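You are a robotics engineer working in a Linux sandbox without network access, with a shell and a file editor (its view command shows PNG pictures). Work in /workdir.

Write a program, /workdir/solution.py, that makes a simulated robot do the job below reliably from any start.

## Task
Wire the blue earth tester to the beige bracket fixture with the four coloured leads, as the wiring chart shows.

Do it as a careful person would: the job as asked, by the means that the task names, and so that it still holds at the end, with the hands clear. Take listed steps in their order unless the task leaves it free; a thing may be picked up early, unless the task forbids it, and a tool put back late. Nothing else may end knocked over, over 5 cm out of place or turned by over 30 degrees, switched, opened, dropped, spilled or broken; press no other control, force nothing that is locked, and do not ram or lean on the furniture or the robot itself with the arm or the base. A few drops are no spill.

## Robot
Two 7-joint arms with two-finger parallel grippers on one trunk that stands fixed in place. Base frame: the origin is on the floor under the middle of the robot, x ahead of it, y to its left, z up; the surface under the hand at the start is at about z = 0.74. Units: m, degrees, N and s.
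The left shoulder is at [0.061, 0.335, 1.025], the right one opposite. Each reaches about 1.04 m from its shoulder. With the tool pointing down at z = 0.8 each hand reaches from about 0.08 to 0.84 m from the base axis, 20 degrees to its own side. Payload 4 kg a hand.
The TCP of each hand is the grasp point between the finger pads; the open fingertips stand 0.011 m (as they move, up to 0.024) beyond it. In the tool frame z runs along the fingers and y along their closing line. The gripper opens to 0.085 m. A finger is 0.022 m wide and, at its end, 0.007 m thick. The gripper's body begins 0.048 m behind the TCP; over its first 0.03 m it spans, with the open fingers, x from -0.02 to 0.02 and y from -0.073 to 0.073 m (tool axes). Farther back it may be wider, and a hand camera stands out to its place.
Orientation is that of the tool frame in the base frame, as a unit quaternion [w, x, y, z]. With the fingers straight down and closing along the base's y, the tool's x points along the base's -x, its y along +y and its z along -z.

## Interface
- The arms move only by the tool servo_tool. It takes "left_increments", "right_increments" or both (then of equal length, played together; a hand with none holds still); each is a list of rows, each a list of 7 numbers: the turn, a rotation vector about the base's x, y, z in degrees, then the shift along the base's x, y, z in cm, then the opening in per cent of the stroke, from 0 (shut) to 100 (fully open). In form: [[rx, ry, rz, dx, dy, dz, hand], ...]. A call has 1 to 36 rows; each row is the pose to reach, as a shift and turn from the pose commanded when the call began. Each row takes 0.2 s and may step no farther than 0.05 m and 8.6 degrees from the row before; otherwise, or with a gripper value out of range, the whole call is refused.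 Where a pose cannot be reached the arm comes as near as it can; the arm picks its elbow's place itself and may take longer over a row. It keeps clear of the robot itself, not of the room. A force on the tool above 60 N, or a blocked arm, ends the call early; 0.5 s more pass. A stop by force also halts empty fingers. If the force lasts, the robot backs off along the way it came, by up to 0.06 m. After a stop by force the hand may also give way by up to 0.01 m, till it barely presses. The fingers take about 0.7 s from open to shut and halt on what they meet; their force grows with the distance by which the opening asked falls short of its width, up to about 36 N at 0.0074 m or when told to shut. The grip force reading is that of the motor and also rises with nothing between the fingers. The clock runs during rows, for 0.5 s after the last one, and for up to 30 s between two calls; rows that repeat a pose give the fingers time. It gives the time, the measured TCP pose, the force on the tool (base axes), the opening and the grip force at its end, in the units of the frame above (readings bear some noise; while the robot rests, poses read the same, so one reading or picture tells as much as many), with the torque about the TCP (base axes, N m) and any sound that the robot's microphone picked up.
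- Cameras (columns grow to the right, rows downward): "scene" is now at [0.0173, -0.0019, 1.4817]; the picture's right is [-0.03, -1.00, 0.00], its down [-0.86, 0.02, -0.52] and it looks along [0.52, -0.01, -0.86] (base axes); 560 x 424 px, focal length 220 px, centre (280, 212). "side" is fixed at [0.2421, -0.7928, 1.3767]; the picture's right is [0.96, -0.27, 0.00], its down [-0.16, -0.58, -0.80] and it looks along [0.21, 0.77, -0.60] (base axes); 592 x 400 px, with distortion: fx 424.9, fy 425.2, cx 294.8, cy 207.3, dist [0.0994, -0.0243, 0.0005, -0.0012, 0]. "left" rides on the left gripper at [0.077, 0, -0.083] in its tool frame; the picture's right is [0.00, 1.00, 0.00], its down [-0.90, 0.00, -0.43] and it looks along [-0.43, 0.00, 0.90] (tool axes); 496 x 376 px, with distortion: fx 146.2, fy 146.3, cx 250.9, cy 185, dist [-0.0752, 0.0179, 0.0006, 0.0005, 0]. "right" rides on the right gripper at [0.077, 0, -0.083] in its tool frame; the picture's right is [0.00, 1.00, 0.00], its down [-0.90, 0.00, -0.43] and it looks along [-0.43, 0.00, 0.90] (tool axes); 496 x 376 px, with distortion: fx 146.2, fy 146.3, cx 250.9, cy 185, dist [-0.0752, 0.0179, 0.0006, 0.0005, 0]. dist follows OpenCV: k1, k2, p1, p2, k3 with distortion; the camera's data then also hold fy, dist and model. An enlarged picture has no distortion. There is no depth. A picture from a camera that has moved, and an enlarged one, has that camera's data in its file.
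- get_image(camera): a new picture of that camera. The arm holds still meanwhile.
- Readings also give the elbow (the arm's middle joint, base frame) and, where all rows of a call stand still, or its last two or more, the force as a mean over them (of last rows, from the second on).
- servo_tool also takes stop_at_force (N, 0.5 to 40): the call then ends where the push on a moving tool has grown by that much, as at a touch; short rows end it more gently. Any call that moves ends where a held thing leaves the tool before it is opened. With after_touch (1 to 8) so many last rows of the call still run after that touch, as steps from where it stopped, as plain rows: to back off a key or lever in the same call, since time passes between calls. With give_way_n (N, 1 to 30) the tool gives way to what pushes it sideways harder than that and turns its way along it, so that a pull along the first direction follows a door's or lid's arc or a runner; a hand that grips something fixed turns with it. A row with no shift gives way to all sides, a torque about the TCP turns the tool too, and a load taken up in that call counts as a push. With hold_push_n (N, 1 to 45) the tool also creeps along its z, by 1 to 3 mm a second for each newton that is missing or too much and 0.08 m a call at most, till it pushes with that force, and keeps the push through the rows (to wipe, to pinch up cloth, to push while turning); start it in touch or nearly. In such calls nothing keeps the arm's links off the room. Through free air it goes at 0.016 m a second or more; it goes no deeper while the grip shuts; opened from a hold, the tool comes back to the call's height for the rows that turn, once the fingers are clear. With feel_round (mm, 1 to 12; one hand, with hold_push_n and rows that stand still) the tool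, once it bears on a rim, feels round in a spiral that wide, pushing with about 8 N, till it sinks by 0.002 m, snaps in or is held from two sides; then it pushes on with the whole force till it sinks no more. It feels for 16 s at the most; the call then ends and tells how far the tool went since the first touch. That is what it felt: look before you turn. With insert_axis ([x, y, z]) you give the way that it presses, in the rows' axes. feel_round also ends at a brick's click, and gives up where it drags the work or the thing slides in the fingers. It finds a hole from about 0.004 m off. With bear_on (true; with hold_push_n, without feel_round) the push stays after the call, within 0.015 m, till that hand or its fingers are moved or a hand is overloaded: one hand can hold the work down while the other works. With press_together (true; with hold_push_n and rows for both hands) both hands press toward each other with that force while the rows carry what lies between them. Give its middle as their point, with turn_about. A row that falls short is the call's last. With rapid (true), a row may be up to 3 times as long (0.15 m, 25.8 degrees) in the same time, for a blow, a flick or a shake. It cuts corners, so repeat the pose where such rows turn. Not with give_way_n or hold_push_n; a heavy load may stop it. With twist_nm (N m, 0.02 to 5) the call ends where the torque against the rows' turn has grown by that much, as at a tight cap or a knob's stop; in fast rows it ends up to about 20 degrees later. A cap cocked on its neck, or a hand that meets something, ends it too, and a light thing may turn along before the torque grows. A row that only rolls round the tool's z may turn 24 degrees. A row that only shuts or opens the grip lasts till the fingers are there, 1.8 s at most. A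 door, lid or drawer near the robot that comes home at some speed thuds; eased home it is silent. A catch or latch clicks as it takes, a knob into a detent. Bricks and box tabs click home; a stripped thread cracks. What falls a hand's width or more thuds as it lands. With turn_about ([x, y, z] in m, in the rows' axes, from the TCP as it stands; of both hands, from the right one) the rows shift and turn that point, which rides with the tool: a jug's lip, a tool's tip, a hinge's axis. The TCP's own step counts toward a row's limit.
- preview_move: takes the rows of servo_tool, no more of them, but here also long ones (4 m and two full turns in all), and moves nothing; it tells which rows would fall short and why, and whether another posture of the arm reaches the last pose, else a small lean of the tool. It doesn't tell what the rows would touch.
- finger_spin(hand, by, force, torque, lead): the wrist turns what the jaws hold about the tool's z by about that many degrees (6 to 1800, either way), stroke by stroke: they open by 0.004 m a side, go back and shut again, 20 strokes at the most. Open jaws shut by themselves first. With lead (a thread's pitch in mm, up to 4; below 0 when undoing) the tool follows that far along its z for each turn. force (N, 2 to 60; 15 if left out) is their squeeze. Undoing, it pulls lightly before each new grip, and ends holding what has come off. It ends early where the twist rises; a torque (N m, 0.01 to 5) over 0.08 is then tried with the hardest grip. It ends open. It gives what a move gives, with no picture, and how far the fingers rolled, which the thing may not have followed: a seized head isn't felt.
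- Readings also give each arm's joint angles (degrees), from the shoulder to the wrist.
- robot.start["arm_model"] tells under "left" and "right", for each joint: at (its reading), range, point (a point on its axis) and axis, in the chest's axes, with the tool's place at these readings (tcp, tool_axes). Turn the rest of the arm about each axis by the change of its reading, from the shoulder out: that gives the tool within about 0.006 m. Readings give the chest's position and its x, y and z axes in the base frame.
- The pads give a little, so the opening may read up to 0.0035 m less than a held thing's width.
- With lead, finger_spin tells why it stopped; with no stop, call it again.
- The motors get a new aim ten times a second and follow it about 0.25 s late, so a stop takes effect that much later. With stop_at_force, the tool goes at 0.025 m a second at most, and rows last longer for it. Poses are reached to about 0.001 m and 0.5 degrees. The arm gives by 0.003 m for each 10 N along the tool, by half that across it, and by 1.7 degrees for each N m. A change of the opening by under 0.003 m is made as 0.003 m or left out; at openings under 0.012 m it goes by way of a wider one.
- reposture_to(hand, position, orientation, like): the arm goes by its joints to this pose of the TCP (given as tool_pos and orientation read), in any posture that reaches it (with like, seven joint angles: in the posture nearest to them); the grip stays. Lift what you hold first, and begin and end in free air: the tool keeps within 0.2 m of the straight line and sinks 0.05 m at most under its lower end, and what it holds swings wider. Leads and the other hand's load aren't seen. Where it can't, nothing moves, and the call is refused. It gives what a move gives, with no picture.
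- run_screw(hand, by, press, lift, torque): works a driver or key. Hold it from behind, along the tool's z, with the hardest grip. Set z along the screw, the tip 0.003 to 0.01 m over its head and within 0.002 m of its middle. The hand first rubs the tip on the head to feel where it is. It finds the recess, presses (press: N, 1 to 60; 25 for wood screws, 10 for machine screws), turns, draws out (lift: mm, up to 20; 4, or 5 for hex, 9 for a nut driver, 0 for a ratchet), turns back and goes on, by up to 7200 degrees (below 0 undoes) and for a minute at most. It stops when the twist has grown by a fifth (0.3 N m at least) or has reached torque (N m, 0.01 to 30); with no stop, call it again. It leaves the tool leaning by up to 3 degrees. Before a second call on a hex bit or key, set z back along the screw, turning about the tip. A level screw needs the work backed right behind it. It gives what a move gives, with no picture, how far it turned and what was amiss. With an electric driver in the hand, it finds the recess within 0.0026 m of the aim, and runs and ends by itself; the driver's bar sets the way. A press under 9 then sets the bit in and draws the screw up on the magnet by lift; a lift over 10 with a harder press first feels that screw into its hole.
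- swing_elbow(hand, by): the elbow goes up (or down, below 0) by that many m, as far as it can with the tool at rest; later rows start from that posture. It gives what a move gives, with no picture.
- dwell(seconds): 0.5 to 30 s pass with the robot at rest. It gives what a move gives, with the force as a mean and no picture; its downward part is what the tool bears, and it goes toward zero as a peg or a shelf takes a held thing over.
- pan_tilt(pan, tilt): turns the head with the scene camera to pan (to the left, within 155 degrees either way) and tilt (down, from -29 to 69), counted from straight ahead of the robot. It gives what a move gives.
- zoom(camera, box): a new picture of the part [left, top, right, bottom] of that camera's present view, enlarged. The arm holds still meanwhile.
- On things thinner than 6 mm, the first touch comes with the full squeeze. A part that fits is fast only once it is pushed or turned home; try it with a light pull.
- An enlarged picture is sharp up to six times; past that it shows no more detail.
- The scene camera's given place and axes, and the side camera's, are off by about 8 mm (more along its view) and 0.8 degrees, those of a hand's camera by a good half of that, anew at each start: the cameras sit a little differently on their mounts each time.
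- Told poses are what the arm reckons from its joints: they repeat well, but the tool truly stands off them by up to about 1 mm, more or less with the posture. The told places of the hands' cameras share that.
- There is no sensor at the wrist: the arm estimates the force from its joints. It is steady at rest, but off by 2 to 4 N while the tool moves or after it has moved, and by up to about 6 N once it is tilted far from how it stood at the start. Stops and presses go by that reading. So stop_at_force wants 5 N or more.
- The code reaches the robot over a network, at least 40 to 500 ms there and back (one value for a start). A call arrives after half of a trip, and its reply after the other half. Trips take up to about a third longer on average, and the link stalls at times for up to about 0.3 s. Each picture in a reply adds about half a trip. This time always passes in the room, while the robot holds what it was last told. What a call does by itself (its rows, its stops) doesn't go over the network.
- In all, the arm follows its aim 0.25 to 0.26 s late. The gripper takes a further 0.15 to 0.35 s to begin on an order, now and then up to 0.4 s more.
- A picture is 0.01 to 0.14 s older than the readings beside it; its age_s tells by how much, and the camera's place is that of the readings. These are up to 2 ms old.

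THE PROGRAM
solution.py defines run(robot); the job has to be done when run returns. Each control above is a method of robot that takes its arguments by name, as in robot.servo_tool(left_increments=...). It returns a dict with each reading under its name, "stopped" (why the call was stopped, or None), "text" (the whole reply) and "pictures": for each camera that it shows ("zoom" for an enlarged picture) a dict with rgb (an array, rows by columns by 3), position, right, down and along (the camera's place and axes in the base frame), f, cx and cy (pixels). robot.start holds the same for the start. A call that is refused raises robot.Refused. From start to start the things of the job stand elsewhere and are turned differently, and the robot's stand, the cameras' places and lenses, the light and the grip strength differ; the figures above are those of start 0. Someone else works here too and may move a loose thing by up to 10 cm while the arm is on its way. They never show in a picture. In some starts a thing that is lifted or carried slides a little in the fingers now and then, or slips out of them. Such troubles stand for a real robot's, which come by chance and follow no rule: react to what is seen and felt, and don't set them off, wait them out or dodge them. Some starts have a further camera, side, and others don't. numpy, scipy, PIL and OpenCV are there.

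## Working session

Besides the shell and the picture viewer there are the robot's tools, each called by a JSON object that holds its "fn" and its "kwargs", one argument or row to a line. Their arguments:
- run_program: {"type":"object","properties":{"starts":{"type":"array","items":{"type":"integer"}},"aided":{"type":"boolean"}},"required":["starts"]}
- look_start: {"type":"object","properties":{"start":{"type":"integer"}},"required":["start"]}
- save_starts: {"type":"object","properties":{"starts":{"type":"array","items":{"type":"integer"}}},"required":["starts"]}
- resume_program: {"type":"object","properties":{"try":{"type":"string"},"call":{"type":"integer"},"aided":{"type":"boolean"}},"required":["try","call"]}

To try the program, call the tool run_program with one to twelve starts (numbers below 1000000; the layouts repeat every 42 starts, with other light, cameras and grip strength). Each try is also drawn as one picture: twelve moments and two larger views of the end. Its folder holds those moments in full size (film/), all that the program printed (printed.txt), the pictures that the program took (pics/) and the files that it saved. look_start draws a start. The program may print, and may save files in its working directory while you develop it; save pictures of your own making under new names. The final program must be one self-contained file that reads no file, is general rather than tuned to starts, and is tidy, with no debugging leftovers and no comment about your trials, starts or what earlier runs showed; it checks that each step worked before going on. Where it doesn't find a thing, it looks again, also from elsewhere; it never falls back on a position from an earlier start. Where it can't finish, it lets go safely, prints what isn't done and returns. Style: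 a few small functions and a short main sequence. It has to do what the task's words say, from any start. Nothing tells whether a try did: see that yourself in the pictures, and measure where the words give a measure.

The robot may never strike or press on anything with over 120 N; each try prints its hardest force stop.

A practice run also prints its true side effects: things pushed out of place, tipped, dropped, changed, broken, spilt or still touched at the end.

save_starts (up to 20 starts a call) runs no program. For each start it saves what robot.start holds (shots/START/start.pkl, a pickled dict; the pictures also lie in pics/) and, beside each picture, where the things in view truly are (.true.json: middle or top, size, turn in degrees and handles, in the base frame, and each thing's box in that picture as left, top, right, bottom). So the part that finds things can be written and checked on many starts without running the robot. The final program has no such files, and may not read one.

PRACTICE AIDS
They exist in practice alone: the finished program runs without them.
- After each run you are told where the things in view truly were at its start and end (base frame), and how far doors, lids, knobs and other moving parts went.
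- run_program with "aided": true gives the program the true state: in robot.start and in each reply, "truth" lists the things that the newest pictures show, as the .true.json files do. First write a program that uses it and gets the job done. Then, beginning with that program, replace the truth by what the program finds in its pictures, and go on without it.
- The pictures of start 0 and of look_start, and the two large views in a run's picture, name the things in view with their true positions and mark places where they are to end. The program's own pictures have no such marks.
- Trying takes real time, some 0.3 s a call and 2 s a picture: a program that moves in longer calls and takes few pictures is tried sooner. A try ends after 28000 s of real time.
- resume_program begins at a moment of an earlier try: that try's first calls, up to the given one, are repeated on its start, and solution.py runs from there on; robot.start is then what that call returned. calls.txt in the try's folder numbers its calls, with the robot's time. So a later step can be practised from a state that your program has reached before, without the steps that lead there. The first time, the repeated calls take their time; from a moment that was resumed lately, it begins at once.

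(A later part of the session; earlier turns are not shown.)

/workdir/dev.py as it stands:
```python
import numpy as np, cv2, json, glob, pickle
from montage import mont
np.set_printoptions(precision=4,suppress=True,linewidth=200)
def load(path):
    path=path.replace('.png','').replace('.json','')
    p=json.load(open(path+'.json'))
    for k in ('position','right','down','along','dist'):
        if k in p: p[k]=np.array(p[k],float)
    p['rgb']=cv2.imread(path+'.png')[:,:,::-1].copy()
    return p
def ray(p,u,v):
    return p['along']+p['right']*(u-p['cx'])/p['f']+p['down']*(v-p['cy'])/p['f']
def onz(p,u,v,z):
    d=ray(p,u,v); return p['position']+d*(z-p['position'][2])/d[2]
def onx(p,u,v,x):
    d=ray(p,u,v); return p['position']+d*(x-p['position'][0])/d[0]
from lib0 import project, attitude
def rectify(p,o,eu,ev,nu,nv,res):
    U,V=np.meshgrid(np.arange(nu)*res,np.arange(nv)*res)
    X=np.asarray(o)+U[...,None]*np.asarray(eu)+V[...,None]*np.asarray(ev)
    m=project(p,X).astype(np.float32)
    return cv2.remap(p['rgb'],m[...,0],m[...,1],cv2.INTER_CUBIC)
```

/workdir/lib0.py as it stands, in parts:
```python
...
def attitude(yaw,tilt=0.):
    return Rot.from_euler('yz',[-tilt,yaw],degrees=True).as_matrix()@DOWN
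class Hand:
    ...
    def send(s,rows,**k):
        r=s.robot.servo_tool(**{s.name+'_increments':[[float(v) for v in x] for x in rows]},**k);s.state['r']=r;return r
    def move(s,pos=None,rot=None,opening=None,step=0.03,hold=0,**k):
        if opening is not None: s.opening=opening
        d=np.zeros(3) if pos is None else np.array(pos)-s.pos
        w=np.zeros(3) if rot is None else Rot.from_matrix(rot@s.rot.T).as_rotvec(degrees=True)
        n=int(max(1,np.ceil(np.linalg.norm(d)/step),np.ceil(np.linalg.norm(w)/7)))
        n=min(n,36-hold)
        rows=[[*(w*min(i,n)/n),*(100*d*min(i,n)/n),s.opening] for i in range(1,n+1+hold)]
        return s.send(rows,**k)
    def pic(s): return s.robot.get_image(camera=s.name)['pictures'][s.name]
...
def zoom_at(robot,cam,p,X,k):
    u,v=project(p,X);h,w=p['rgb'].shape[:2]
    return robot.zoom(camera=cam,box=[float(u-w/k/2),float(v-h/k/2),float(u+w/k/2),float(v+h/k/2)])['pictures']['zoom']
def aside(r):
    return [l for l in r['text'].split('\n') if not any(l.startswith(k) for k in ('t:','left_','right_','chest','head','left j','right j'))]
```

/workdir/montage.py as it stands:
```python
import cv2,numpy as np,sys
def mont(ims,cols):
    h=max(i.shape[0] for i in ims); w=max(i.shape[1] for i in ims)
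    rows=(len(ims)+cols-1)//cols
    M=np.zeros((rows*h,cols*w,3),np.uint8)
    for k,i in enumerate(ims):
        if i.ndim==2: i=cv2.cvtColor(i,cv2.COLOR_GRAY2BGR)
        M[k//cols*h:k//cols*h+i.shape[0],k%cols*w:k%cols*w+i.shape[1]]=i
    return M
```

{"fn": "resume_program", "kwargs": {
  "try": "006_start0",
  "call": 14,
  "aided": true
}}

```text
start 0: the program ran to its end; ended at 113 s after 57 calls; force stops 0; side effects: er yellow a is still touched; picture: runs/009_start0/film.png
truly, at the start (base frame, m): red test lead middle [0.315, -0.131, 0.743]; red plug middle [0.333, 0.122, 0.746], turned -20.0 degrees; red plug middle [0.333, -0.385, 0.746], turned -160.0 degrees; yellow test lead middle [0.447, -0.024, 0.742]; yellow plug middle [0.468, 0.279, 0.746], turned -20.0 degrees; yellow plug middle [0.463, -0.328, 0.746], turned -160.0 degrees; green test lead middle [0.227, -0.036, 0.743]; green plug middle [0.241, 0.168, 0.746], turned -19.0 degrees; green plug middle [0.25, -0.239, 0.746], turned -159.0 degrees; blue test lead middle [0.369, -0.1, 0.743]; blue plug middle [0.388, 0.154, 0.746], turned -20.0 degrees; blue plug middle [0.388, -0.354, 0.746], turned -160.0 degrees
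truly, at the end (base frame, m): red test lead middle [0.315, -0.131, 0.743]; red plug middle [0.333, 0.122, 0.746], turned -20.0 degrees; red plug middle [0.333, -0.385, 0.746], turned -160.0 degrees; yellow test lead middle [0.403, -0.102, 0.749]; yellow plug middle [0.497, 0.1, 0.782], turned -90.0 degrees; yellow plug middle [0.477, -0.386, 0.747], turned -142.0 degrees; green test lead middle [0.227, -0.036, 0.743]; green plug middle [0.241, 0.168, 0.746], turned -19.0 degrees; green plug middle [0.25, -0.239, 0.746], turned -159.0 degrees; blue test lead middle [0.367, -0.1, 0.743]; blue plug middle [0.388, 0.154, 0.746], turned -20.0 degrees; blue plug middle [0.388, -0.354, 0.746], turned -160.0 degrees
(0, 0) from [ 0.3 -0.4] 20.4 [0.5005, 0.1004, 0.804] [0.1, -0.9, -0.3] stopped in row 16 (left hand):
(1, 0) from [ 1.2 -0.2] 27.6 [0.5016, 0.1008, 0.8046] [0.1, -0.8, -1.2] stopped in row 16 (left hand):
(-1, 0) from [-1.2  0.5] 34.7 [0.5005, 0.0998, 0.8043] [-0.3, -0.4, -0.4] stopped in row 15 (left hand):
(2, 0) from [ 2.5 -0.2] 41.5 [0.5002, 0.1024, 0.8036] [0.2, -0.7, -0.7] stopped in row 15 (left hand):
(-2, 0) from [-1.8  0.2] 48.2 [0.5004, 0.098, 0.8036] [-0.5, -1.0, -0.3] stopped in row 14 (left hand):
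(3, 0) from [3.3 0.2] 54.9 [0.5005, 0.1035, 0.8043] [-0.6, -1.3, -0.2] stopped in row 14 (left hand):
(-3, 0) from [-3.1  0.2] 61.8 [0.5004, 0.0976, 0.8036] [0.7, -0.3, -1.1] stopped in row 15 (left hand):
(6, 0) from [ 5.4 -0.9] 68.8 [0.5005, 0.1056, 0.8034] [1.0, -1.3, 0.3] stopped in row 15 (left hand):
(0, 1) from [-0.4  1.3] 75.9 [0.5017, 0.1009, 0.8053] [0.5, -0.9, 0.3] stopped in row 16 (left hand):
(0, -1) from [ 0.9 -1.2] 82.8 [0.5004, 0.1007, 0.8029] [-0.8, -1.9, -1.1] stopped in row 15 (left hand):
(0, 2) from [0.6 1.5] 90.7 [0.5041, 0.1011, 0.8061] [-1.6, -0.7, -0.8] stopped in row 18 (left hand):
(0, -2) from [ 0.  -1.3] 97.6 [0.5004, 0.1004, 0.8021] [-0.7, -1.0, -0.4] stopped in row 15 (left hand):
(0, 3) from [0.2 2.8] 104.7 [0.5013, 0.1007, 0.8069] [-0.1, -1.5, -0.8] stopped in row 16 (left hand):
(0, -3) from [-0.5 -2.5] 111.6 [0.5004, 0.1001, 0.8013] [-0.2, -0.7, 0.3] stopped in row 15 (left hand):
[([0.497, 0.1, 0.782], 88, -90.0)]
```

```bash
cd /workdir; cat lib0.py > solution.py; cat >> solution.py <<'E'
def run(robot):
    st={'r':robot.start};L=Hand(robot,'left',st);L.opening=0
    A=attitude(0,10)
    T=np.array([0.492,0.1008,0.8060])
    def show(r,tag): print(tag,r['t'],r['left_tool_pos'],r['left_ft_force'],(r['stopped'] or '')[:30],[a for a in aside(r) if 'stopped' not in a])
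    def tr(): print([(t['centre'],t['tilt'],t['yaw']) for t in zoom_at(robot,'left',L.pic(),[0.522,0.1,0.785],6) and robot.get_image(camera='left')['truth'] if 'yellow plug' in t['name']][:1])
    for k in range(3):r=L.move(T,A,step=0.01);show(r,'pre')
    tr()
    r=L.send([[0,0,0,0.08*i,0,0,0] for i in range(1,22)],stop_at_force=5);show(r,'touch');tr()
    for f in (10,15,20,25,32):
        r=L.send([[0,0,0,0.15*i,0,0,0] for i in range(1,30)],stop_at_force=f);show(r,f)
    tr()
    for k in range(8):
        r=L.send([[0,0,0,-0.3,0,0,0]]*3);show(r,'pull')
    tr()
E
```

```text
(no output)
```

{"fn": "resume_program", "kwargs": {
  "try": "006_start0",
  "call": 14,
  "aided": true
}}

```text
start 0: the program ran to its end; ended at 48 s after 29 calls; force stops 0; side effects: er yellow a is still touched; picture: runs/010_start0/film.png
truly, at the start (base frame, m): red test lead middle [0.315, -0.131, 0.743]; red plug middle [0.333, 0.122, 0.746], turned -20.0 degrees; red plug middle [0.333, -0.385, 0.746], turned -160.0 degrees; yellow test lead middle [0.447, -0.024, 0.742]; yellow plug middle [0.468, 0.279, 0.746], turned -20.0 degrees; yellow plug middle [0.463, -0.328, 0.746], turned -160.0 degrees; green test lead middle [0.227, -0.036, 0.743]; green plug middle [0.241, 0.168, 0.746], turned -19.0 degrees; green plug middle [0.25, -0.239, 0.746], turned -159.0 degrees; blue test lead middle [0.369, -0.1, 0.743]; blue plug middle [0.388, 0.154, 0.746], turned -20.0 degrees; blue plug middle [0.388, -0.354, 0.746], turned -160.0 degrees
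truly, at the end (base frame, m): red test lead middle [0.315, -0.131, 0.743]; red plug middle [0.333, 0.122, 0.746], turned -20.0 degrees; red plug middle [0.333, -0.385, 0.746], turned -160.0 degrees; yellow test lead middle [0.411, -0.102, 0.75]; yellow plug middle [0.521, 0.101, 0.786], turned -90.0 degrees; yellow plug middle [0.477, -0.386, 0.747], turned -142.0 degrees; green test lead middle [0.227, -0.036, 0.743]; green plug middle [0.241, 0.168, 0.746], turned -19.0 degrees; green plug middle [0.25, -0.239, 0.746], turned -159.0 degrees; blue test lead middle [0.367, -0.1, 0.743]; blue plug middle [0.388, 0.154, 0.746], turned -20.0 degrees; blue plug middle [0.387, -0.354, 0.746], turned -160.0 degrees
pre 15.7 [0.4918, 0.1013, 0.8065] [0.0, -1.1, -0.4]  []
pre 16.5 [0.4915, 0.1004, 0.8053] [0.4, -0.6, -0.3]  []
pre 17.3 [0.4931, 0.1014, 0.8064] [0.4, -0.8, -0.3]  []
[([0.499, 0.101, 0.786], 88, -90.0)]
touch 22.5 [0.5049, 0.1007, 0.8063] [-0.6, -0.8, -0.1] stopped in row 20 (left hand): []
[([0.512, 0.101, 0.786], 88, -90.0)]
10 25.4 [0.5099, 0.1009, 0.806] [-0.9, -0.6, -0.2] stopped in row 9 (left hand):  []
15 27.5 [0.5104, 0.1009, 0.8061] [-1.3, -0.6, 0.1] stopped in row 8 (left hand):  []
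20 30.0 [0.5113, 0.1008, 0.8062] [-1.2, -0.4, -0.7] stopped in row 9 (left hand):  []
25 33.5 [0.5163, 0.1005, 0.8057] [-1.5, -0.3, -0.1] stopped in row 14 (left hand): ['heard: snap']
32 36.9 [0.5174, 0.1006, 0.8052] [-3.0, -0.4, 0.1] stopped in row 14 (left hand): []
[([0.523, 0.101, 0.785], 90, -90.0)]
pull 38.6 [0.5173, 0.1006, 0.805] [4.6, -1.7, -2.2]  []
pull 39.9 [0.5172, 0.1007, 0.8049] [8.0, -2.0, -3.4]  []
pull 41.1 [0.5171, 0.1007, 0.8048] [12.8, -2.4, -5.2]  []
pull 42.3 [0.5167, 0.1009, 0.8054] [17.7, -2.6, -5.8]  []
pull 43.5 [0.515, 0.1009, 0.8059] [20.3, -2.0, -6.2]  []
pull 44.8 [0.5147, 0.101, 0.806] [24.2, -2.5, -8.0]  []
pull 46.0 [0.5143, 0.101, 0.8061] [28.8, -2.8, -9.4]  []
pull 47.2 [0.5126, 0.1011, 0.8067] [30.7, -3.2, -8.8]  []
[([0.521, 0.101, 0.786], 88, -90.0)]
```

```bash
cd /workdir; python3 -c "
from dev import *
f=sorted(glob.glob('runs/010_start0/pics/*zoom.png'));print(f)
cv2.imwrite('view/a.png',mont([cv2.imread(k) for k in f[-4:]],4))"
```

```text
['runs/010_start0/pics/023_zoom.png', 'runs/010_start0/pics/028_zoom.png', 'runs/010_start0/pics/038_zoom.png', 'runs/010_start0/pics/051_zoom.png']
```

View /workdir/view/a.png

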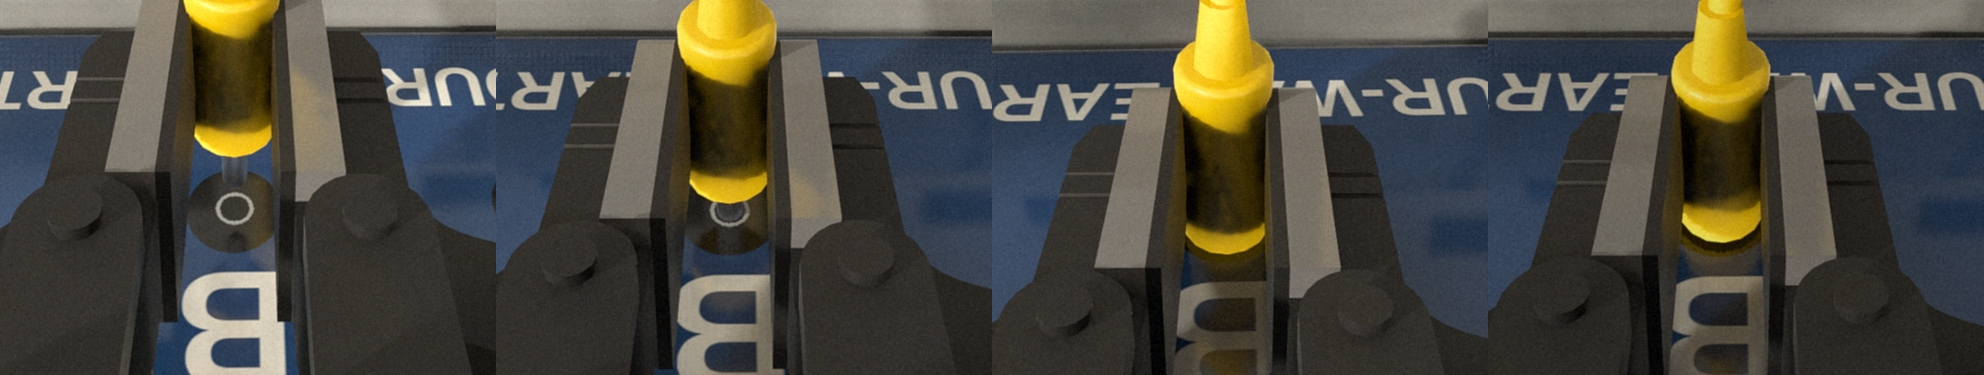

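```bash
cd /workdir; python3 -c "
import pickle,json,numpy as np
from scipy.spatial.transform import Rotation as Rot
for s in range(0,42,2):
    d=pickle.load(open(f'shots/{s}/start.pkl','rb'))
    o=[]
    for h in ('left','right'):
        w,x,y,z=d[h+'_orientation'];R=Rot.from_quat([x,y,z,w]).as_matrix()
        o+=[round(np.degrees(np.arctan2(-R[1,0],-R[0,0]))),[round(v) for v in d[h+'_joint angles']]]
    T=json.load(open(f'shots/{s}/pics/000_scene.true.json'))['things']
    print(s,*o)
"
cat > kin.py <<'E'
import numpy as np,pickle
from scipy.spatial.transform import Rotation as Rot
def fk(model,chest,q):
    R=np.eye(3);t=np.zeros(3);pts=[];axes=[]
    for p,a,d in zip(np.array(model['point']),np.array(model['axis']),np.radians(np.array(q)-model['at'])):
        pts.append(R@p+t+chest);axes.append(R@a)
        Q=Rot.from_rotvec(a/np.linalg.norm(a)*d).as_matrix();t=t+R@(p-Q@p);R=R@Q
    return R@model['tcp']+t+chest,R@np.array(model['tool_axes']).T,np.array(pts),np.array(axes)
E
python3 -c "
from kin import *
np.set_printoptions(precision=3,suppress=True)
d=pickle.load(open('shots/0/start.pkl','rb'));c=np.array(d['chest position'])
for h,q in (('left',[-70,20,0,90,0,70,90]),('left',[-70,20,0,90,0,70,170]),('right',[-70,20,0,90,0,70,90]),('right',[70,20,0,90,0,70,90]),('left',[15.4, 38.9, -24.7, 109.7, 42.1, 32.4, 110.6])):
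    p,R,P,A=fk(d['arm_model'][h],c,q);print(h,q,p,round(np.degrees(np.arctan2(-R[1,0],-R[0,0]))),R[:,2],P[3])
"
```

```text
0 0 [6, 21, -33, 81, 11, 82, 141] 0 [-39, 30, -77, 81, 29, 91, 145]
2 0 [-41, 29, -77, 84, 29, 89, 146] 0 [3, 18, -33, 74, 10, 91, 145]
4 0 [27, 23, -12, 62, 5, 95, 143] 0 [114, -26, 71, 92, 24, 96, 138]
6 0 [32, 24, -5, 57, 2, 99, 144] 0 [111, -26, 69, 91, 24, 98, 139]
8 0 [31, 25, -8, 56, 4, 99, 143] 0 [28, 21, 54, 87, -18, 81, -152]
10 0 [8, 14, -22, 74, 6, 92, 150] 0 [-26, 17, -63, 81, 15, 91, 144]
12 0 [18, 23, -23, 73, 9, 85, 140] 0 [-52, 21, -92, 84, 21, 97, 142]
14 0 [4, 18, -33, 75, 10, 90, 145] 0 [-41, 18, -77, 87, 18, 88, 144]
16 0 [36, 30, -6, 46, 3, 104, 139] 0 [11, 20, 51, 78, -16, 89, -141]
18 0 [21, 36, -20, 52, 11, 93, 144] 0 [40, 28, 71, 86, -27, 84, -149]
20 0 [40, 19, -7, 82, 2, 79, 133] 0 [116, -34, 75, 86, 34, 102, 144]
22 0 [21, 22, -18, 67, 7, 92, 142] 0 [-38, 28, -71, 85, 26, 86, 148]
24 0 [134, -38, 86, 86, 38, 95, 136] 0 [6, 20, -32, 78, 10, 85, 142]
26 0 [8, 16, -24, 72, 6, 93, 149] 0 [-40, 21, -82, 83, 21, 94, 140]
28 0 [8, 19, -30, 73, 9, 90, 144] 0 [-40, 34, -82, 84, 34, 90, 140]
30 0 [19, 23, -21, 74, 8, 85, 141] 0 [31, 32, 66, 79, -28, 88, -148]
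32 0 [35, 29, -7, 48, 3, 103, 140] 0 [28, 16, 61, 86, -14, 86, -147]
34 0 [-14, 20, -53, 84, 16, 84, 140] 0 [-34, 17, -72, 78, 17, 96, 144]
36 0 [-1, 14, -31, 86, 8, 82, 149] 0 [14, 21, -24, 79, 9, 81, 142]
38 0 [4, 9, -20, 80, 3, 91, 157] 0 [-10, 14, -43, 77, 10, 92, 148]
40 0 [28, 30, -22, 49, 11, 103, 135] 0 [66, 20, 102, 89, -20, 95, -145]
left [-70, 20, 0, 90, 0, 70, 90] [0.211 0.742 1.003] 160 [ 0. -0. -1.] [0.104 0.467 1.42 ]
left [-70, 20, 0, 90, 0, 70, 170] [0.211 0.742 1.003] 80 [ 0. -0. -1.] [0.104 0.467 1.42 ]
right [-70, 20, 0, 90, 0, 70, 90] [ 0.212 -0.742  1.003] -160 [ 0. -0. -1.] [ 0.104 -0.467  1.42 ]
right [70, 20, 0, 90, 0, 70, 90] [0.209 0.083 1.003] -20 [-0.  0. -1.] [ 0.114 -0.197  1.42 ]
left [15.4, 38.9, -24.7, 109.7, 42.1, 32.4, 110.6] [0.47  0.105 0.8  ] 0 [ 0.178  0.003 -0.984] [0.314 0.266 1.354]
```

```bash
cd /workdir; cat lib0.py > solution.py; cat >> solution.py <<'E'
def quat(R):
    x,y,z,w=Rot.from_matrix(R).as_quat();return [float(w),float(x),float(y),float(z)]
def run(robot):
    st={'r':robot.start};L=Hand(robot,'left',st);R=Hand(robot,'right',st)
    for H,s in ((L,1),(R,-1)):
        try:
            st['r']=r=robot.reposture_to(hand=H.name,position=[0.23,s*0.70,1.08],orientation=quat(attitude(s*100)),like=[-66,20,0,85,0,75,145])
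            print(r['t'],r[H.name+'_joint angles'],r['stopped'],aside(r))
        except robot.Refused as e: print('refused',e)
    p=robot.get_image(camera='scene')['pictures']['scene']
    f=p['f']
    for u,v,k in ((0,-0.17,2.8),(-0.27,0.06,3),(0.27,0.06,3)):
        k=k*240/f;u=280+u*f;v=212+v*f
        robot.zoom(camera='scene',box=[u-280/k,v-212/k,u+280/k,v+212/k])
E
```

```text
(no output)
```

{"fn": "run_program", "kwargs": {
  "starts": [46,50,54,57,62,64,66,67,71,72,74,82]
}}

```text
start 46: the program ran to its end; ended at 10 s after 6 calls; force stops 0; side effects: none; picture: runs/011_start46/film.png
truly, at the start (base frame, m): red test lead middle [0.386, -0.187, 0.743]; red plug middle [0.433, 0.063, 0.746], turned -27.0 degrees; red plug middle [0.375, -0.441, 0.746], turned -167.0 degrees; yellow test lead middle [0.574, -0.232, 0.742]; yellow plug middle [0.566, 0.072, 0.746], turned -15.0 degrees; yellow plug middle [0.619, -0.533, 0.746], turned -155.0 degrees; green test lead middle [0.345, -0.059, 0.743]; green plug middle [0.384, 0.142, 0.746], turned -26.0 degrees; green plug middle [0.344, -0.264, 0.746], turned -166.0 degrees; blue test lead middle [0.512, -0.208, 0.743]; blue plug middle [0.495, 0.046, 0.746], turned -12.0 degrees; blue plug middle [0.567, -0.457, 0.746], turned -152.0 degrees
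truly, at the end (base frame, m): red test lead middle [0.386, -0.187, 0.743]; red plug middle [0.433, 0.063, 0.746], turned -27.0 degrees; red plug middle [0.375, -0.441, 0.746], turned -167.0 degrees; yellow test lead middle [0.574, -0.232, 0.742]; yellow plug middle [0.566, 0.072, 0.746], turned -15.0 degrees; yellow plug middle [0.619, -0.533, 0.746], turned -155.0 degrees; green test lead middle [0.345, -0.059, 0.743]; green plug middle [0.384, 0.142, 0.746], turned -26.0 degrees; green plug middle [0.344, -0.264, 0.746], turned -166.0 degrees; blue test lead middle [0.512, -0.208, 0.743]; blue plug middle [0.495, 0.046, 0.746], turned -12.0 degrees; blue plug middle [0.567, -0.457, 0.746], turned -152.0 degrees; ring gauge middle [0.375, -0.94, 0.751], turned -90.0 degrees; piercing punch middle [0.535, 0.806, 0.768], turned -90.0 degrees
4.4 [-67.5, 13.3, -2.2, 84.8, 0.2, 82.0, 145.4] None []
8.8 [-68.3, 13.4, -3.6, 84.7, 0.7, 82.0, 144.5] None []

start 50: the program ran to its end; ended at 10 s after 6 calls; force stops 0; side effects: none; picture: runs/011_start50/film.png
truly, at the start (base frame, m): red test lead middle [0.457, -0.221, 0.743]; red plug middle [0.48, 0.033, 0.746], turned -21.0 degrees; red plug middle [0.469, -0.475, 0.746], turned -161.0 degrees; yellow test lead middle [0.656, -0.196, 0.742]; yellow plug middle [0.645, 0.109, 0.746], turned -12.0 degrees; yellow plug middle [0.702, -0.497, 0.746], turned -155.0 degrees; green test lead middle [0.416, -0.088, 0.743]; green plug middle [0.456, 0.113, 0.746], turned -26.0 degrees; green plug middle [0.413, -0.293, 0.746], turned -166.0 degrees; blue test lead middle [0.551, -0.233, 0.743]; blue plug middle [0.619, 0.013, 0.746], turned -30.0 degrees; blue plug middle [0.517, -0.485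, 0.746], turned -172.0 degrees
truly, at the end (base frame, m): red test lead middle [0.457, -0.221, 0.743]; red plug middle [0.48, 0.033, 0.746], turned -21.0 degrees; red plug middle [0.469, -0.475, 0.746], turned -161.0 degrees; yellow test lead middle [0.656, -0.196, 0.742]; yellow plug middle [0.645, 0.109, 0.746], turned -12.0 degrees; yellow plug middle [0.702, -0.497, 0.746], turned -155.0 degrees; green test lead middle [0.416, -0.088, 0.743]; green plug middle [0.456, 0.113, 0.746], turned -26.0 degrees; green plug middle [0.413, -0.293, 0.746], turned -166.0 degrees; blue test lead middle [0.551, -0.233, 0.743]; blue plug middle [0.619, 0.013, 0.746], turned -30.0 degrees; blue plug middle [0.517, -0.485, 0.746], turned -172.0 degrees
5.0 [-68.1, 13.2, -3.0, 85.0, 0.4, 81.7, 145.1] None []
9.4 [-68.2, 13.4, -3.4, 84.7, 0.8, 82.0, 144.6] None []

start 54: the program ran to its end; ended at 11 s after 6 calls; force stops 0; side effects: none; picture: runs/011_start54/film.png
truly, at the start (base frame, m): red test lead middle [0.539, -0.05, 0.743]; red plug middle [0.5, 0.202, 0.746], turned -5.0 degrees; red plug middle [0.574, -0.302, 0.746], turned -167.0 degrees; yellow test lead middle [0.631, -0.237, 0.742]; yellow plug middle [0.597, 0.065, 0.746], turned -13.0 degrees; yellow plug middle [0.693, -0.536, 0.746], turned -151.0 degrees; green test lead middle [0.416, -0.146, 0.743]; green plug middle [0.435, 0.058, 0.746], turned -20.0 degrees; green plug middle [0.435, -0.35, 0.746], turned -160.0 degrees; blue test lead middle [0.46, -0.074, 0.742]; blue plug middle [0.44, 0.179, 0.746], turned -14.0 degrees; blue plug middle [0.492, -0.326, 0.746], turned -154.0 degrees
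truly, at the end (base frame, m): red test lead middle [0.539, -0.05, 0.743]; red plug middle [0.5, 0.202, 0.746], turned -5.0 degrees; red plug middle [0.574, -0.302, 0.746], turned -167.0 degrees; yellow test lead middle [0.631, -0.237, 0.742]; yellow plug middle [0.597, 0.065, 0.746], turned -13.0 degrees; yellow plug middle [0.693, -0.536, 0.746], turned -151.0 degrees; green test lead middle [0.416, -0.146, 0.743]; green plug middle [0.435, 0.058, 0.746], turned -20.0 degrees; green plug middle [0.435, -0.35, 0.746], turned -160.0 degrees; blue test lead middle [0.46, -0.074, 0.742]; blue plug middle [0.44, 0.179, 0.746], turned -14.0 degrees; blue plug middle [0.492, -0.326, 0.746], turned -154.0 degrees
4.4 [-66.4, 13.1, -1.0, 85.2, 0.1, 81.5, 145.6] None []
8.6 [-69.0, 13.1, -4.3, 85.1, 0.9, 81.6, 144.8] None []

start 57: the program ran to its end; ended at 10 s after 6 calls; force stops 0; side effects: none; picture: runs/011_start57/film.png
truly, at the start (base frame, m): red test lead middle [0.556, -0.01, 0.743]; red plug middle [0.646, 0.223, 0.746], turned -20.0 degrees; red plug middle [0.53, -0.241, 0.746], turned -144.0 degrees; yellow test lead middle [0.581, -0.056, 0.744]; yellow plug middle [0.593, 0.243, 0.746], turned -17.0 degrees; yellow plug middle [0.59, -0.355, 0.746], turned -161.0 degrees; green test lead middle [0.387, -0.123, 0.743]; green plug middle [0.423, 0.078, 0.746], turned -25.0 degrees; green plug middle [0.387, -0.328, 0.746], turned -165.0 degrees; blue test lead middle [0.626, -0.199, 0.743]; blue plug middle [0.621, 0.055, 0.746], turned -16.0 degrees; blue plug middle [0.67, -0.45, 0.746], turned -154.0 degrees
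truly, at the end (base frame, m): red test lead middle [0.556, -0.01, 0.743]; red plug middle [0.646, 0.223, 0.746], turned -20.0 degrees; red plug middle [0.53, -0.241, 0.746], turned -144.0 degrees; yellow test lead middle [0.581, -0.056, 0.744]; yellow plug middle [0.593, 0.243, 0.746], turned -17.0 degrees; yellow plug middle [0.59, -0.355, 0.746], turned -161.0 degrees; green test lead middle [0.387, -0.123, 0.743]; green plug middle [0.423, 0.078, 0.746], turned -25.0 degrees; green plug middle [0.387, -0.328, 0.746], turned -165.0 degrees; blue test lead middle [0.626, -0.199, 0.743]; blue plug middle [0.621, 0.055, 0.746], turned -16.0 degrees; blue plug middle [0.67, -0.45, 0.746], turned -154.0 degrees; ring gauge middle [0.425, -0.89, 0.751], turned -90.0 degrees
5.5 [-66.4, 13.3, -0.8, 85.0, -0.2, 81.8, 145.8] None []
9.1 [-68.8, 13.3, -4.2, 84.9, 0.9, 81.8, 144.7] None []

start 62: the program ran to its end; ended at 15 s after 6 calls; force stops 0; side effects: none; picture: runs/011_start62/film.png
truly, at the start (base frame, m): red test lead middle [0.437, -0.12, 0.743]; red plug middle [0.432, 0.135, 0.746], turned -14.0 degrees; red plug middle [0.477, -0.371, 0.746], turned -155.0 degrees; yellow test lead middle [0.584, -0.1, 0.743]; yellow plug middle [0.586, 0.202, 0.746], turned -18.0 degrees; yellow plug middle [0.616, -0.403, 0.746], turned -163.0 degrees; green test lead middle [0.387, -0.165, 0.743]; green plug middle [0.408, 0.038, 0.746], turned -20.0 degrees; green plug middle [0.401, -0.37, 0.746], turned -161.0 degrees; blue test lead middle [0.573, -0.296, 0.743]; blue plug middle [0.643, -0.051, 0.746], turned -29.0 degrees; blue plug middle [0.537, -0.548, 0.746], turned -171.0 degrees
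truly, at the end (base frame, m): red test lead middle [0.437, -0.12, 0.743]; red plug middle [0.432, 0.135, 0.746], turned -14.0 degrees; red plug middle [0.477, -0.371, 0.746], turned -155.0 degrees; yellow test lead middle [0.584, -0.1, 0.743]; yellow plug middle [0.586, 0.202, 0.746], turned -18.0 degrees; yellow plug middle [0.616, -0.403, 0.746], turned -163.0 degrees; green test lead middle [0.387, -0.165, 0.743]; green plug middle [0.408, 0.038, 0.746], turned -20.0 degrees; green plug middle [0.401, -0.37, 0.746], turned -161.0 degrees; blue test lead middle [0.573, -0.296, 0.743]; blue plug middle [0.643, -0.051, 0.746], turned -29.0 degrees; blue plug middle [0.537, -0.548, 0.746], turned -171.0 degrees
5.2 [-66.5, 13.2, -1.3, 85.0, 0.4, 81.8, 145.0] None []
13.8 [-66.7, 13.1, -1.6, 85.2, 0.5, 81.5, 145.3] None []

start 64: the program ran to its end; ended at 11 s after 6 calls; force stops 0; side effects: none; picture: runs/011_start64/film.png
truly, at the start (base frame, m): red test lead middle [0.253, 0.022, 0.743]; red plug middle [0.242, 0.276, 0.746], turned -15.0 degrees; red plug middle [0.299, -0.229, 0.746], turned -154.0 degrees; yellow test lead middle [0.454, -0.025, 0.742]; yellow plug middle [0.472, 0.276, 0.746], turned -25.0 degrees; yellow plug middle [0.435, -0.33, 0.746], turned 179.0 degrees; green test lead middle [0.258, -0.115, 0.744]; green plug middle [0.339, 0.056, 0.746], turned -59.0 degrees; green plug middle [0.278, -0.315, 0.746], turned -156.0 degrees; blue test lead middle [0.438, -0.159, 0.743]; blue plug middle [0.52, 0.083, 0.746], turned -29.0 degrees; blue plug middle [0.401, -0.408, 0.746], turned -168.0 degrees
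truly, at the end (base frame, m): red test lead middle [0.253, 0.022, 0.743]; red plug middle [0.242, 0.276, 0.746], turned -15.0 degrees; red plug middle [0.299, -0.229, 0.746], turned -154.0 degrees; yellow test lead middle [0.454, -0.025, 0.742]; yellow plug middle [0.472, 0.276, 0.746], turned -25.0 degrees; yellow plug middle [0.435, -0.33, 0.746], turned 179.0 degrees; green test lead middle [0.258, -0.115, 0.744]; green plug middle [0.339, 0.056, 0.746], turned -59.0 degrees; green plug middle [0.278, -0.315, 0.746], turned -156.0 degrees; blue test lead middle [0.438, -0.159, 0.743]; blue plug middle [0.52, 0.083, 0.746], turned -29.0 degrees; blue plug middle [0.401, -0.408, 0.746], turned -168.0 degrees; ring gauge middle [0.275, -0.89, 0.751], turned -90.0 degrees; piercing punch middle [0.435, 0.856, 0.768], turned -90.0 degrees; thick pin gauge middle [0.27, -0.96, 0.762], turned -90.0 degrees; piercing punch middle [0.435, 0.904, 0.768], turned -90.0 degrees
4.0 [-66.5, 13.4, -1.2, 84.8, 0.2, 81.9, 145.3] None []
8.5 [-68.7, 13.4, -4.1, 84.9, 1.0, 81.8, 144.5] None []

start 66: the program ran to its end; ended at 9 s after 6 calls; force stops 0; side effects: none; picture: runs/011_start66/film.png
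truly, at the start (base frame, m): red test lead middle [0.541, 0.084, 0.744]; red plug middle [0.592, 0.331, 0.746], turned -26.0 degrees; red plug middle [0.553, -0.167, 0.746], turned -160.0 degrees; yellow test lead middle [0.592, -0.084, 0.742]; yellow plug middle [0.533, 0.207, 0.746], turned -7.0 degrees; yellow plug middle [0.673, -0.371, 0.746], turned -143.0 degrees; green test lead middle [0.361, 0.083, 0.743]; green plug middle [0.42, 0.279, 0.746], turned -31.0 degrees; green plug middle [0.339, -0.12, 0.746], turned -171.0 degrees; blue test lead middle [0.452, 0.003, 0.743]; blue plug middle [0.476, 0.256, 0.746], turned -21.0 degrees; blue plug middle [0.465, -0.251, 0.746], turned -161.0 degrees
truly, at the end (base frame, m): red test lead middle [0.541, 0.084, 0.744]; red plug middle [0.592, 0.331, 0.746], turned -26.0 degrees; red plug middle [0.553, -0.167, 0.746], turned -160.0 degrees; yellow test lead middle [0.592, -0.084, 0.742]; yellow plug middle [0.533, 0.207, 0.746], turned -7.0 degrees; yellow plug middle [0.673, -0.371, 0.746], turned -143.0 degrees; green test lead middle [0.361, 0.083, 0.743]; green plug middle [0.42, 0.279, 0.746], turned -31.0 degrees; green plug middle [0.339, -0.12, 0.746], turned -171.0 degrees; blue test lead middle [0.452, 0.003, 0.743]; blue plug middle [0.476, 0.256, 0.746], turned -21.0 degrees; blue plug middle [0.465, -0.251, 0.746], turned -161.0 degrees; ring gauge middle [0.375, -0.79, 0.751], turned -90.0 degrees; thick pin gauge middle [0.37, -0.86, 0.762], turned -90.0 degrees; block gauge middle [0.37, -0.935, 0.752], turned -12.0 degrees
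3.9 [-67.6, 13.1, -2.5, 85.2, 0.4, 81.4, 145.0] None []
8.0 [-67.8, 13.3, -3.0, 85.0, 0.7, 81.7, 145.1] None []

start 67: the program ran to its end; ended at 10 s after 6 calls; force stops 0; side effects: none; picture: runs/011_start67/film.png
truly, at the start (base frame, m): red test lead middle [0.501, -0.015, 0.743]; red plug middle [0.503, 0.239, 0.746], turned -17.0 degrees; red plug middle [0.534, -0.268, 0.746], turned -156.0 degrees; yellow test lead middle [0.702, 0.016, 0.742]; yellow plug middle [0.74, 0.318, 0.746], turned -24.0 degrees; yellow plug middle [0.7, -0.289, 0.746], turned -164.0 degrees; green test lead middle [0.443, -0.108, 0.743]; green plug middle [0.445, 0.096, 0.746], turned -16.0 degrees; green plug middle [0.477, -0.31, 0.746], turned -155.0 degrees; blue test lead middle [0.645, -0.019, 0.743]; blue plug middle [0.674, 0.234, 0.746], turned -22.0 degrees; blue plug middle [0.654, -0.273, 0.746], turned -162.0 degrees
truly, at the end (base frame, m): red test lead middle [0.501, -0.015, 0.743]; red plug middle [0.503, 0.239, 0.746], turned -17.0 degrees; red plug middle [0.534, -0.268, 0.746], turned -156.0 degrees; yellow test lead middle [0.702, 0.016, 0.742]; yellow plug middle [0.74, 0.318, 0.746], turned -24.0 degrees; yellow plug middle [0.7, -0.289, 0.746], turned -164.0 degrees; green test lead middle [0.443, -0.108, 0.743]; green plug middle [0.445, 0.096, 0.746], turned -16.0 degrees; green plug middle [0.477, -0.31, 0.746], turned -155.0 degrees; blue test lead middle [0.645, -0.019, 0.743]; blue plug middle [0.674, 0.234, 0.746], turned -22.0 degrees; blue plug middle [0.654, -0.273, 0.746], turned -162.0 degrees; ring gauge middle [0.475, -0.84, 0.751], turned -90.0 degrees
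3.4 [-68.3, 13.2, -3.6, 85.2, 0.9, 81.5, 144.9] None []
7.0 [-67.9, 13.2, -3.2, 85.0, 0.8, 81.6, 144.9] None []

start 71: the program ran to its end; ended at 9 s after 6 calls; force stops 0; side effects: none; picture: runs/011_start71/film.png
truly, at the start (base frame, m): red test lead middle [0.445, 0.086, 0.743]; red plug middle [0.443, 0.34, 0.746], turned -16.0 degrees; red plug middle [0.482, -0.166, 0.746], turned -156.0 degrees; yellow test lead middle [0.519, 0.125, 0.743]; yellow plug middle [0.526, 0.429, 0.746], turned -17.0 degrees; yellow plug middle [0.551, -0.176, 0.746], turned -159.0 degrees; green test lead middle [0.4, 0.042, 0.743]; green plug middle [0.391, 0.247, 0.746], turned -7.0 degrees; green plug middle [0.416, -0.163, 0.746], turned -165.0 degrees; blue test lead middle [0.563, 0.04, 0.743]; blue plug middle [0.522, 0.291, 0.747], turned -10.0 degrees; blue plug middle [0.637, -0.203, 0.746], turned -146.0 degrees
truly, at the end (base frame, m): red test lead middle [0.445, 0.086, 0.743]; red plug middle [0.443, 0.34, 0.746], turned -16.0 degrees; red plug middle [0.482, -0.166, 0.746], turned -156.0 degrees; yellow test lead middle [0.519, 0.125, 0.743]; yellow plug middle [0.526, 0.429, 0.746], turned -17.0 degrees; yellow plug middle [0.551, -0.176, 0.746], turned -159.0 degrees; green test lead middle [0.4, 0.042, 0.743]; green plug middle [0.391, 0.247, 0.746], turned -7.0 degrees; green plug middle [0.416, -0.163, 0.746], turned -165.0 degrees; blue test lead middle [0.563, 0.04, 0.743]; blue plug middle [0.522, 0.291, 0.747], turned -10.0 degrees; blue plug middle [0.637, -0.203, 0.746], turned -146.0 degrees; ring gauge middle [0.425, -0.79, 0.751], turned -90.0 degrees; thick pin gauge middle [0.42, -0.86, 0.762], turned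 -90.0 degrees; block gauge middle [0.42, -0.935, 0.752], turned -12.0 degrees
3.6 [-66.4, 13.2, -1.2, 85.0, 0.4, 81.8, 145.0] None []
6.8 [-68.6, 13.4, -3.8, 84.7, 0.7, 82.0, 144.9] None []

start 72: the program ran to its end; ended at 22 s after 6 calls; force stops 0; side effects: none; picture: runs/011_start72/film.png
truly, at the start (base frame, m): red test lead middle [0.558, -0.294, 0.743]; red plug middle [0.638, -0.051, 0.747], turned -34.0 degrees; red plug middle [0.509, -0.546, 0.746], turned -180.0 degrees; yellow test lead middle [0.62, -0.226, 0.742]; yellow plug middle [0.639, 0.078, 0.746], turned -20.0 degrees; yellow plug middle [0.639, -0.53, 0.746], turned -160.0 degrees; green test lead middle [0.381, -0.219, 0.743]; green plug middle [0.41, -0.017, 0.746], turned -23.0 degrees; green plug middle [0.389, -0.424, 0.746], turned -163.0 degrees; blue test lead middle [0.482, -0.173, 0.743]; blue plug middle [0.499, 0.079, 0.746], turned -20.0 degrees; blue plug middle [0.466, -0.426, 0.746], turned -177.0 degrees
truly, at the end (base frame, m): red test lead middle [0.558, -0.294, 0.743]; red plug middle [0.638, -0.051, 0.747], turned -34.0 degrees; red plug middle [0.509, -0.546, 0.746], turned -180.0 degrees; yellow test lead middle [0.62, -0.226, 0.742]; yellow plug middle [0.639, 0.078, 0.746], turned -20.0 degrees; yellow plug middle [0.639, -0.53, 0.746], turned -160.0 degrees; green test lead middle [0.381, -0.219, 0.743]; green plug middle [0.41, -0.017, 0.746], turned -23.0 degrees; green plug middle [0.389, -0.424, 0.746], turned -163.0 degrees; blue test lead middle [0.482, -0.173, 0.743]; blue plug middle [0.499, 0.079, 0.746], turned -20.0 degrees; blue plug middle [0.466, -0.426, 0.746], turned -177.0 degrees
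5.4 [-66.0, 13.3, -0.7, 84.9, 0.3, 81.9, 145.3] None []
20.6 [-66.0, 13.3, -0.8, 84.9, 0.3, 81.9, 145.1] None []

start 74: the program ran to its end; ended at 24 s after 6 calls; force stops 0; side effects: none; picture: runs/011_start74/film.png
truly, at the start (base frame, m): red test lead middle [0.306, -0.242, 0.743]; red plug middle [0.328, 0.011, 0.746], turned -21.0 degrees; red plug middle [0.319, -0.496, 0.746], turned -161.0 degrees; yellow test lead middle [0.402, -0.121, 0.742]; yellow plug middle [0.396, 0.183, 0.746], turned -16.0 degrees; yellow plug middle [0.443, -0.423, 0.746], turned -156.0 degrees; green test lead middle [0.24, -0.203, 0.743]; green plug middle [0.255, 0.0, 0.746], turned -19.0 degrees; green plug middle [0.261, -0.407, 0.746], turned -159.0 degrees; blue test lead middle [0.496, -0.301, 0.743]; blue plug middle [0.493, -0.047, 0.746], turned -15.0 degrees; blue plug middle [0.536, -0.553, 0.746], turned -155.0 degrees
truly, at the end (base frame, m): red test lead middle [0.306, -0.242, 0.743]; red plug middle [0.328, 0.011, 0.746], turned -21.0 degrees; red plug middle [0.319, -0.496, 0.746], turned -161.0 degrees; yellow test lead middle [0.402, -0.121, 0.742]; yellow plug middle [0.396, 0.183, 0.746], turned -16.0 degrees; yellow plug middle [0.443, -0.423, 0.746], turned -156.0 degrees; green test lead middle [0.24, -0.203, 0.743]; green plug middle [0.255, 0.0, 0.746], turned -19.0 degrees; green plug middle [0.261, -0.407, 0.746], turned -159.0 degrees; blue test lead middle [0.496, -0.301, 0.743]; blue plug middle [0.493, -0.047, 0.746], turned -15.0 degrees; blue plug middle [0.536, -0.553, 0.746], turned -155.0 degrees; piercing punch middle [0.435, 0.756, 0.768], turned -90.0 degrees; ring gauge middle [0.275, -0.99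, 0.751], turned -90.0 degrees
5.8 [-67.0, 13.3, -1.6, 84.9, 0.1, 82.0, 145.5] None []
21.6 [-67.6, 13.4, -2.7, 84.8, 0.5, 81.9, 144.6] None []

start 82: the program ran to its end; ended at 22 s after 6 calls; force stops 0; side effects: none; picture: runs/011_start82/film.png
truly, at the start (base frame, m): red test lead middle [0.417, -0.154, 0.743]; red plug middle [0.404, 0.096, 0.746], turned -14.0 degrees; red plug middle [0.481, -0.397, 0.746], turned -150.0 degrees; yellow test lead middle [0.533, -0.213, 0.743]; yellow plug middle [0.618, 0.076, 0.746], turned -31.0 degrees; yellow plug middle [0.493, -0.51, 0.746], turned -170.0 degrees; green test lead middle [0.429, -0.09, 0.743]; green plug middle [0.472, 0.107, 0.746], turned -28.0 degrees; green plug middle [0.406, -0.292, 0.746], turned -171.0 degrees; blue test lead middle [0.516, -0.189, 0.743]; blue plug middle [0.524, 0.066, 0.746], turned -19.0 degrees; blue plug middle [0.543, -0.446, 0.746], turned -166.0 degrees
truly, at the end (base frame, m): red test lead middle [0.417, -0.154, 0.743]; red plug middle [0.404, 0.096, 0.746], turned -14.0 degrees; red plug middle [0.481, -0.397, 0.746], turned -150.0 degrees; yellow test lead middle [0.533, -0.213, 0.743]; yellow plug middle [0.618, 0.076, 0.746], turned -31.0 degrees; yellow plug middle [0.493, -0.51, 0.746], turned -170.0 degrees; green test lead middle [0.429, -0.09, 0.743]; green plug middle [0.472, 0.107, 0.746], turned -28.0 degrees; green plug middle [0.406, -0.292, 0.746], turned -171.0 degrees; blue test lead middle [0.516, -0.189, 0.743]; blue plug middle [0.524, 0.066, 0.746], turned -19.0 degrees; blue plug middle [0.543, -0.446, 0.746], turned -166.0 degrees
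4.7 [-67.4, 13.2, -2.3, 85.1, 0.3, 81.6, 145.0] None []
20.1 [-68.0, 13.5, -3.2, 84.7, 0.7, 82.1, 144.8] None []
```

```bash
cd /workdir; ls runs/011_start46/pics | grep png | tr '\n' ' '; python3 -c "
from dev import *
ims=[]
for d in sorted(glob.glob('runs/011_*')):
    p=load(sorted(glob.glob(d+'/pics/*scene.png'))[-1])
    im=rectify(p,[1.0,0.65,0.74],[0,-1,0],[-1,0,0],560,360,0.0025)[:,:,::-1].copy()
    cv2.putText(im,d[-2:],(5,20),0,0.7,(0,255,255),2)
    for x in (0.2,0.4,0.6,0.8): cv2.line(im,(0,int((1-x)/.0025)),(15,int((1-x)/.0025)),(0,0,255),2)
    for y in (-0.4,0,0.4): cv2.line(im,(int((.65-y)/.0025),345),(int((.65-y)/.0025),360),(0,0,255),2)
    ims.append(im)
cv2.imwrite('view/a.png',mont(ims,3))"
```

```text
000_left.png 000_right.png 000_scene.png 000_side.png 004_scene.png 005_zoom.png 006_zoom.png 007_zoom.png 
```

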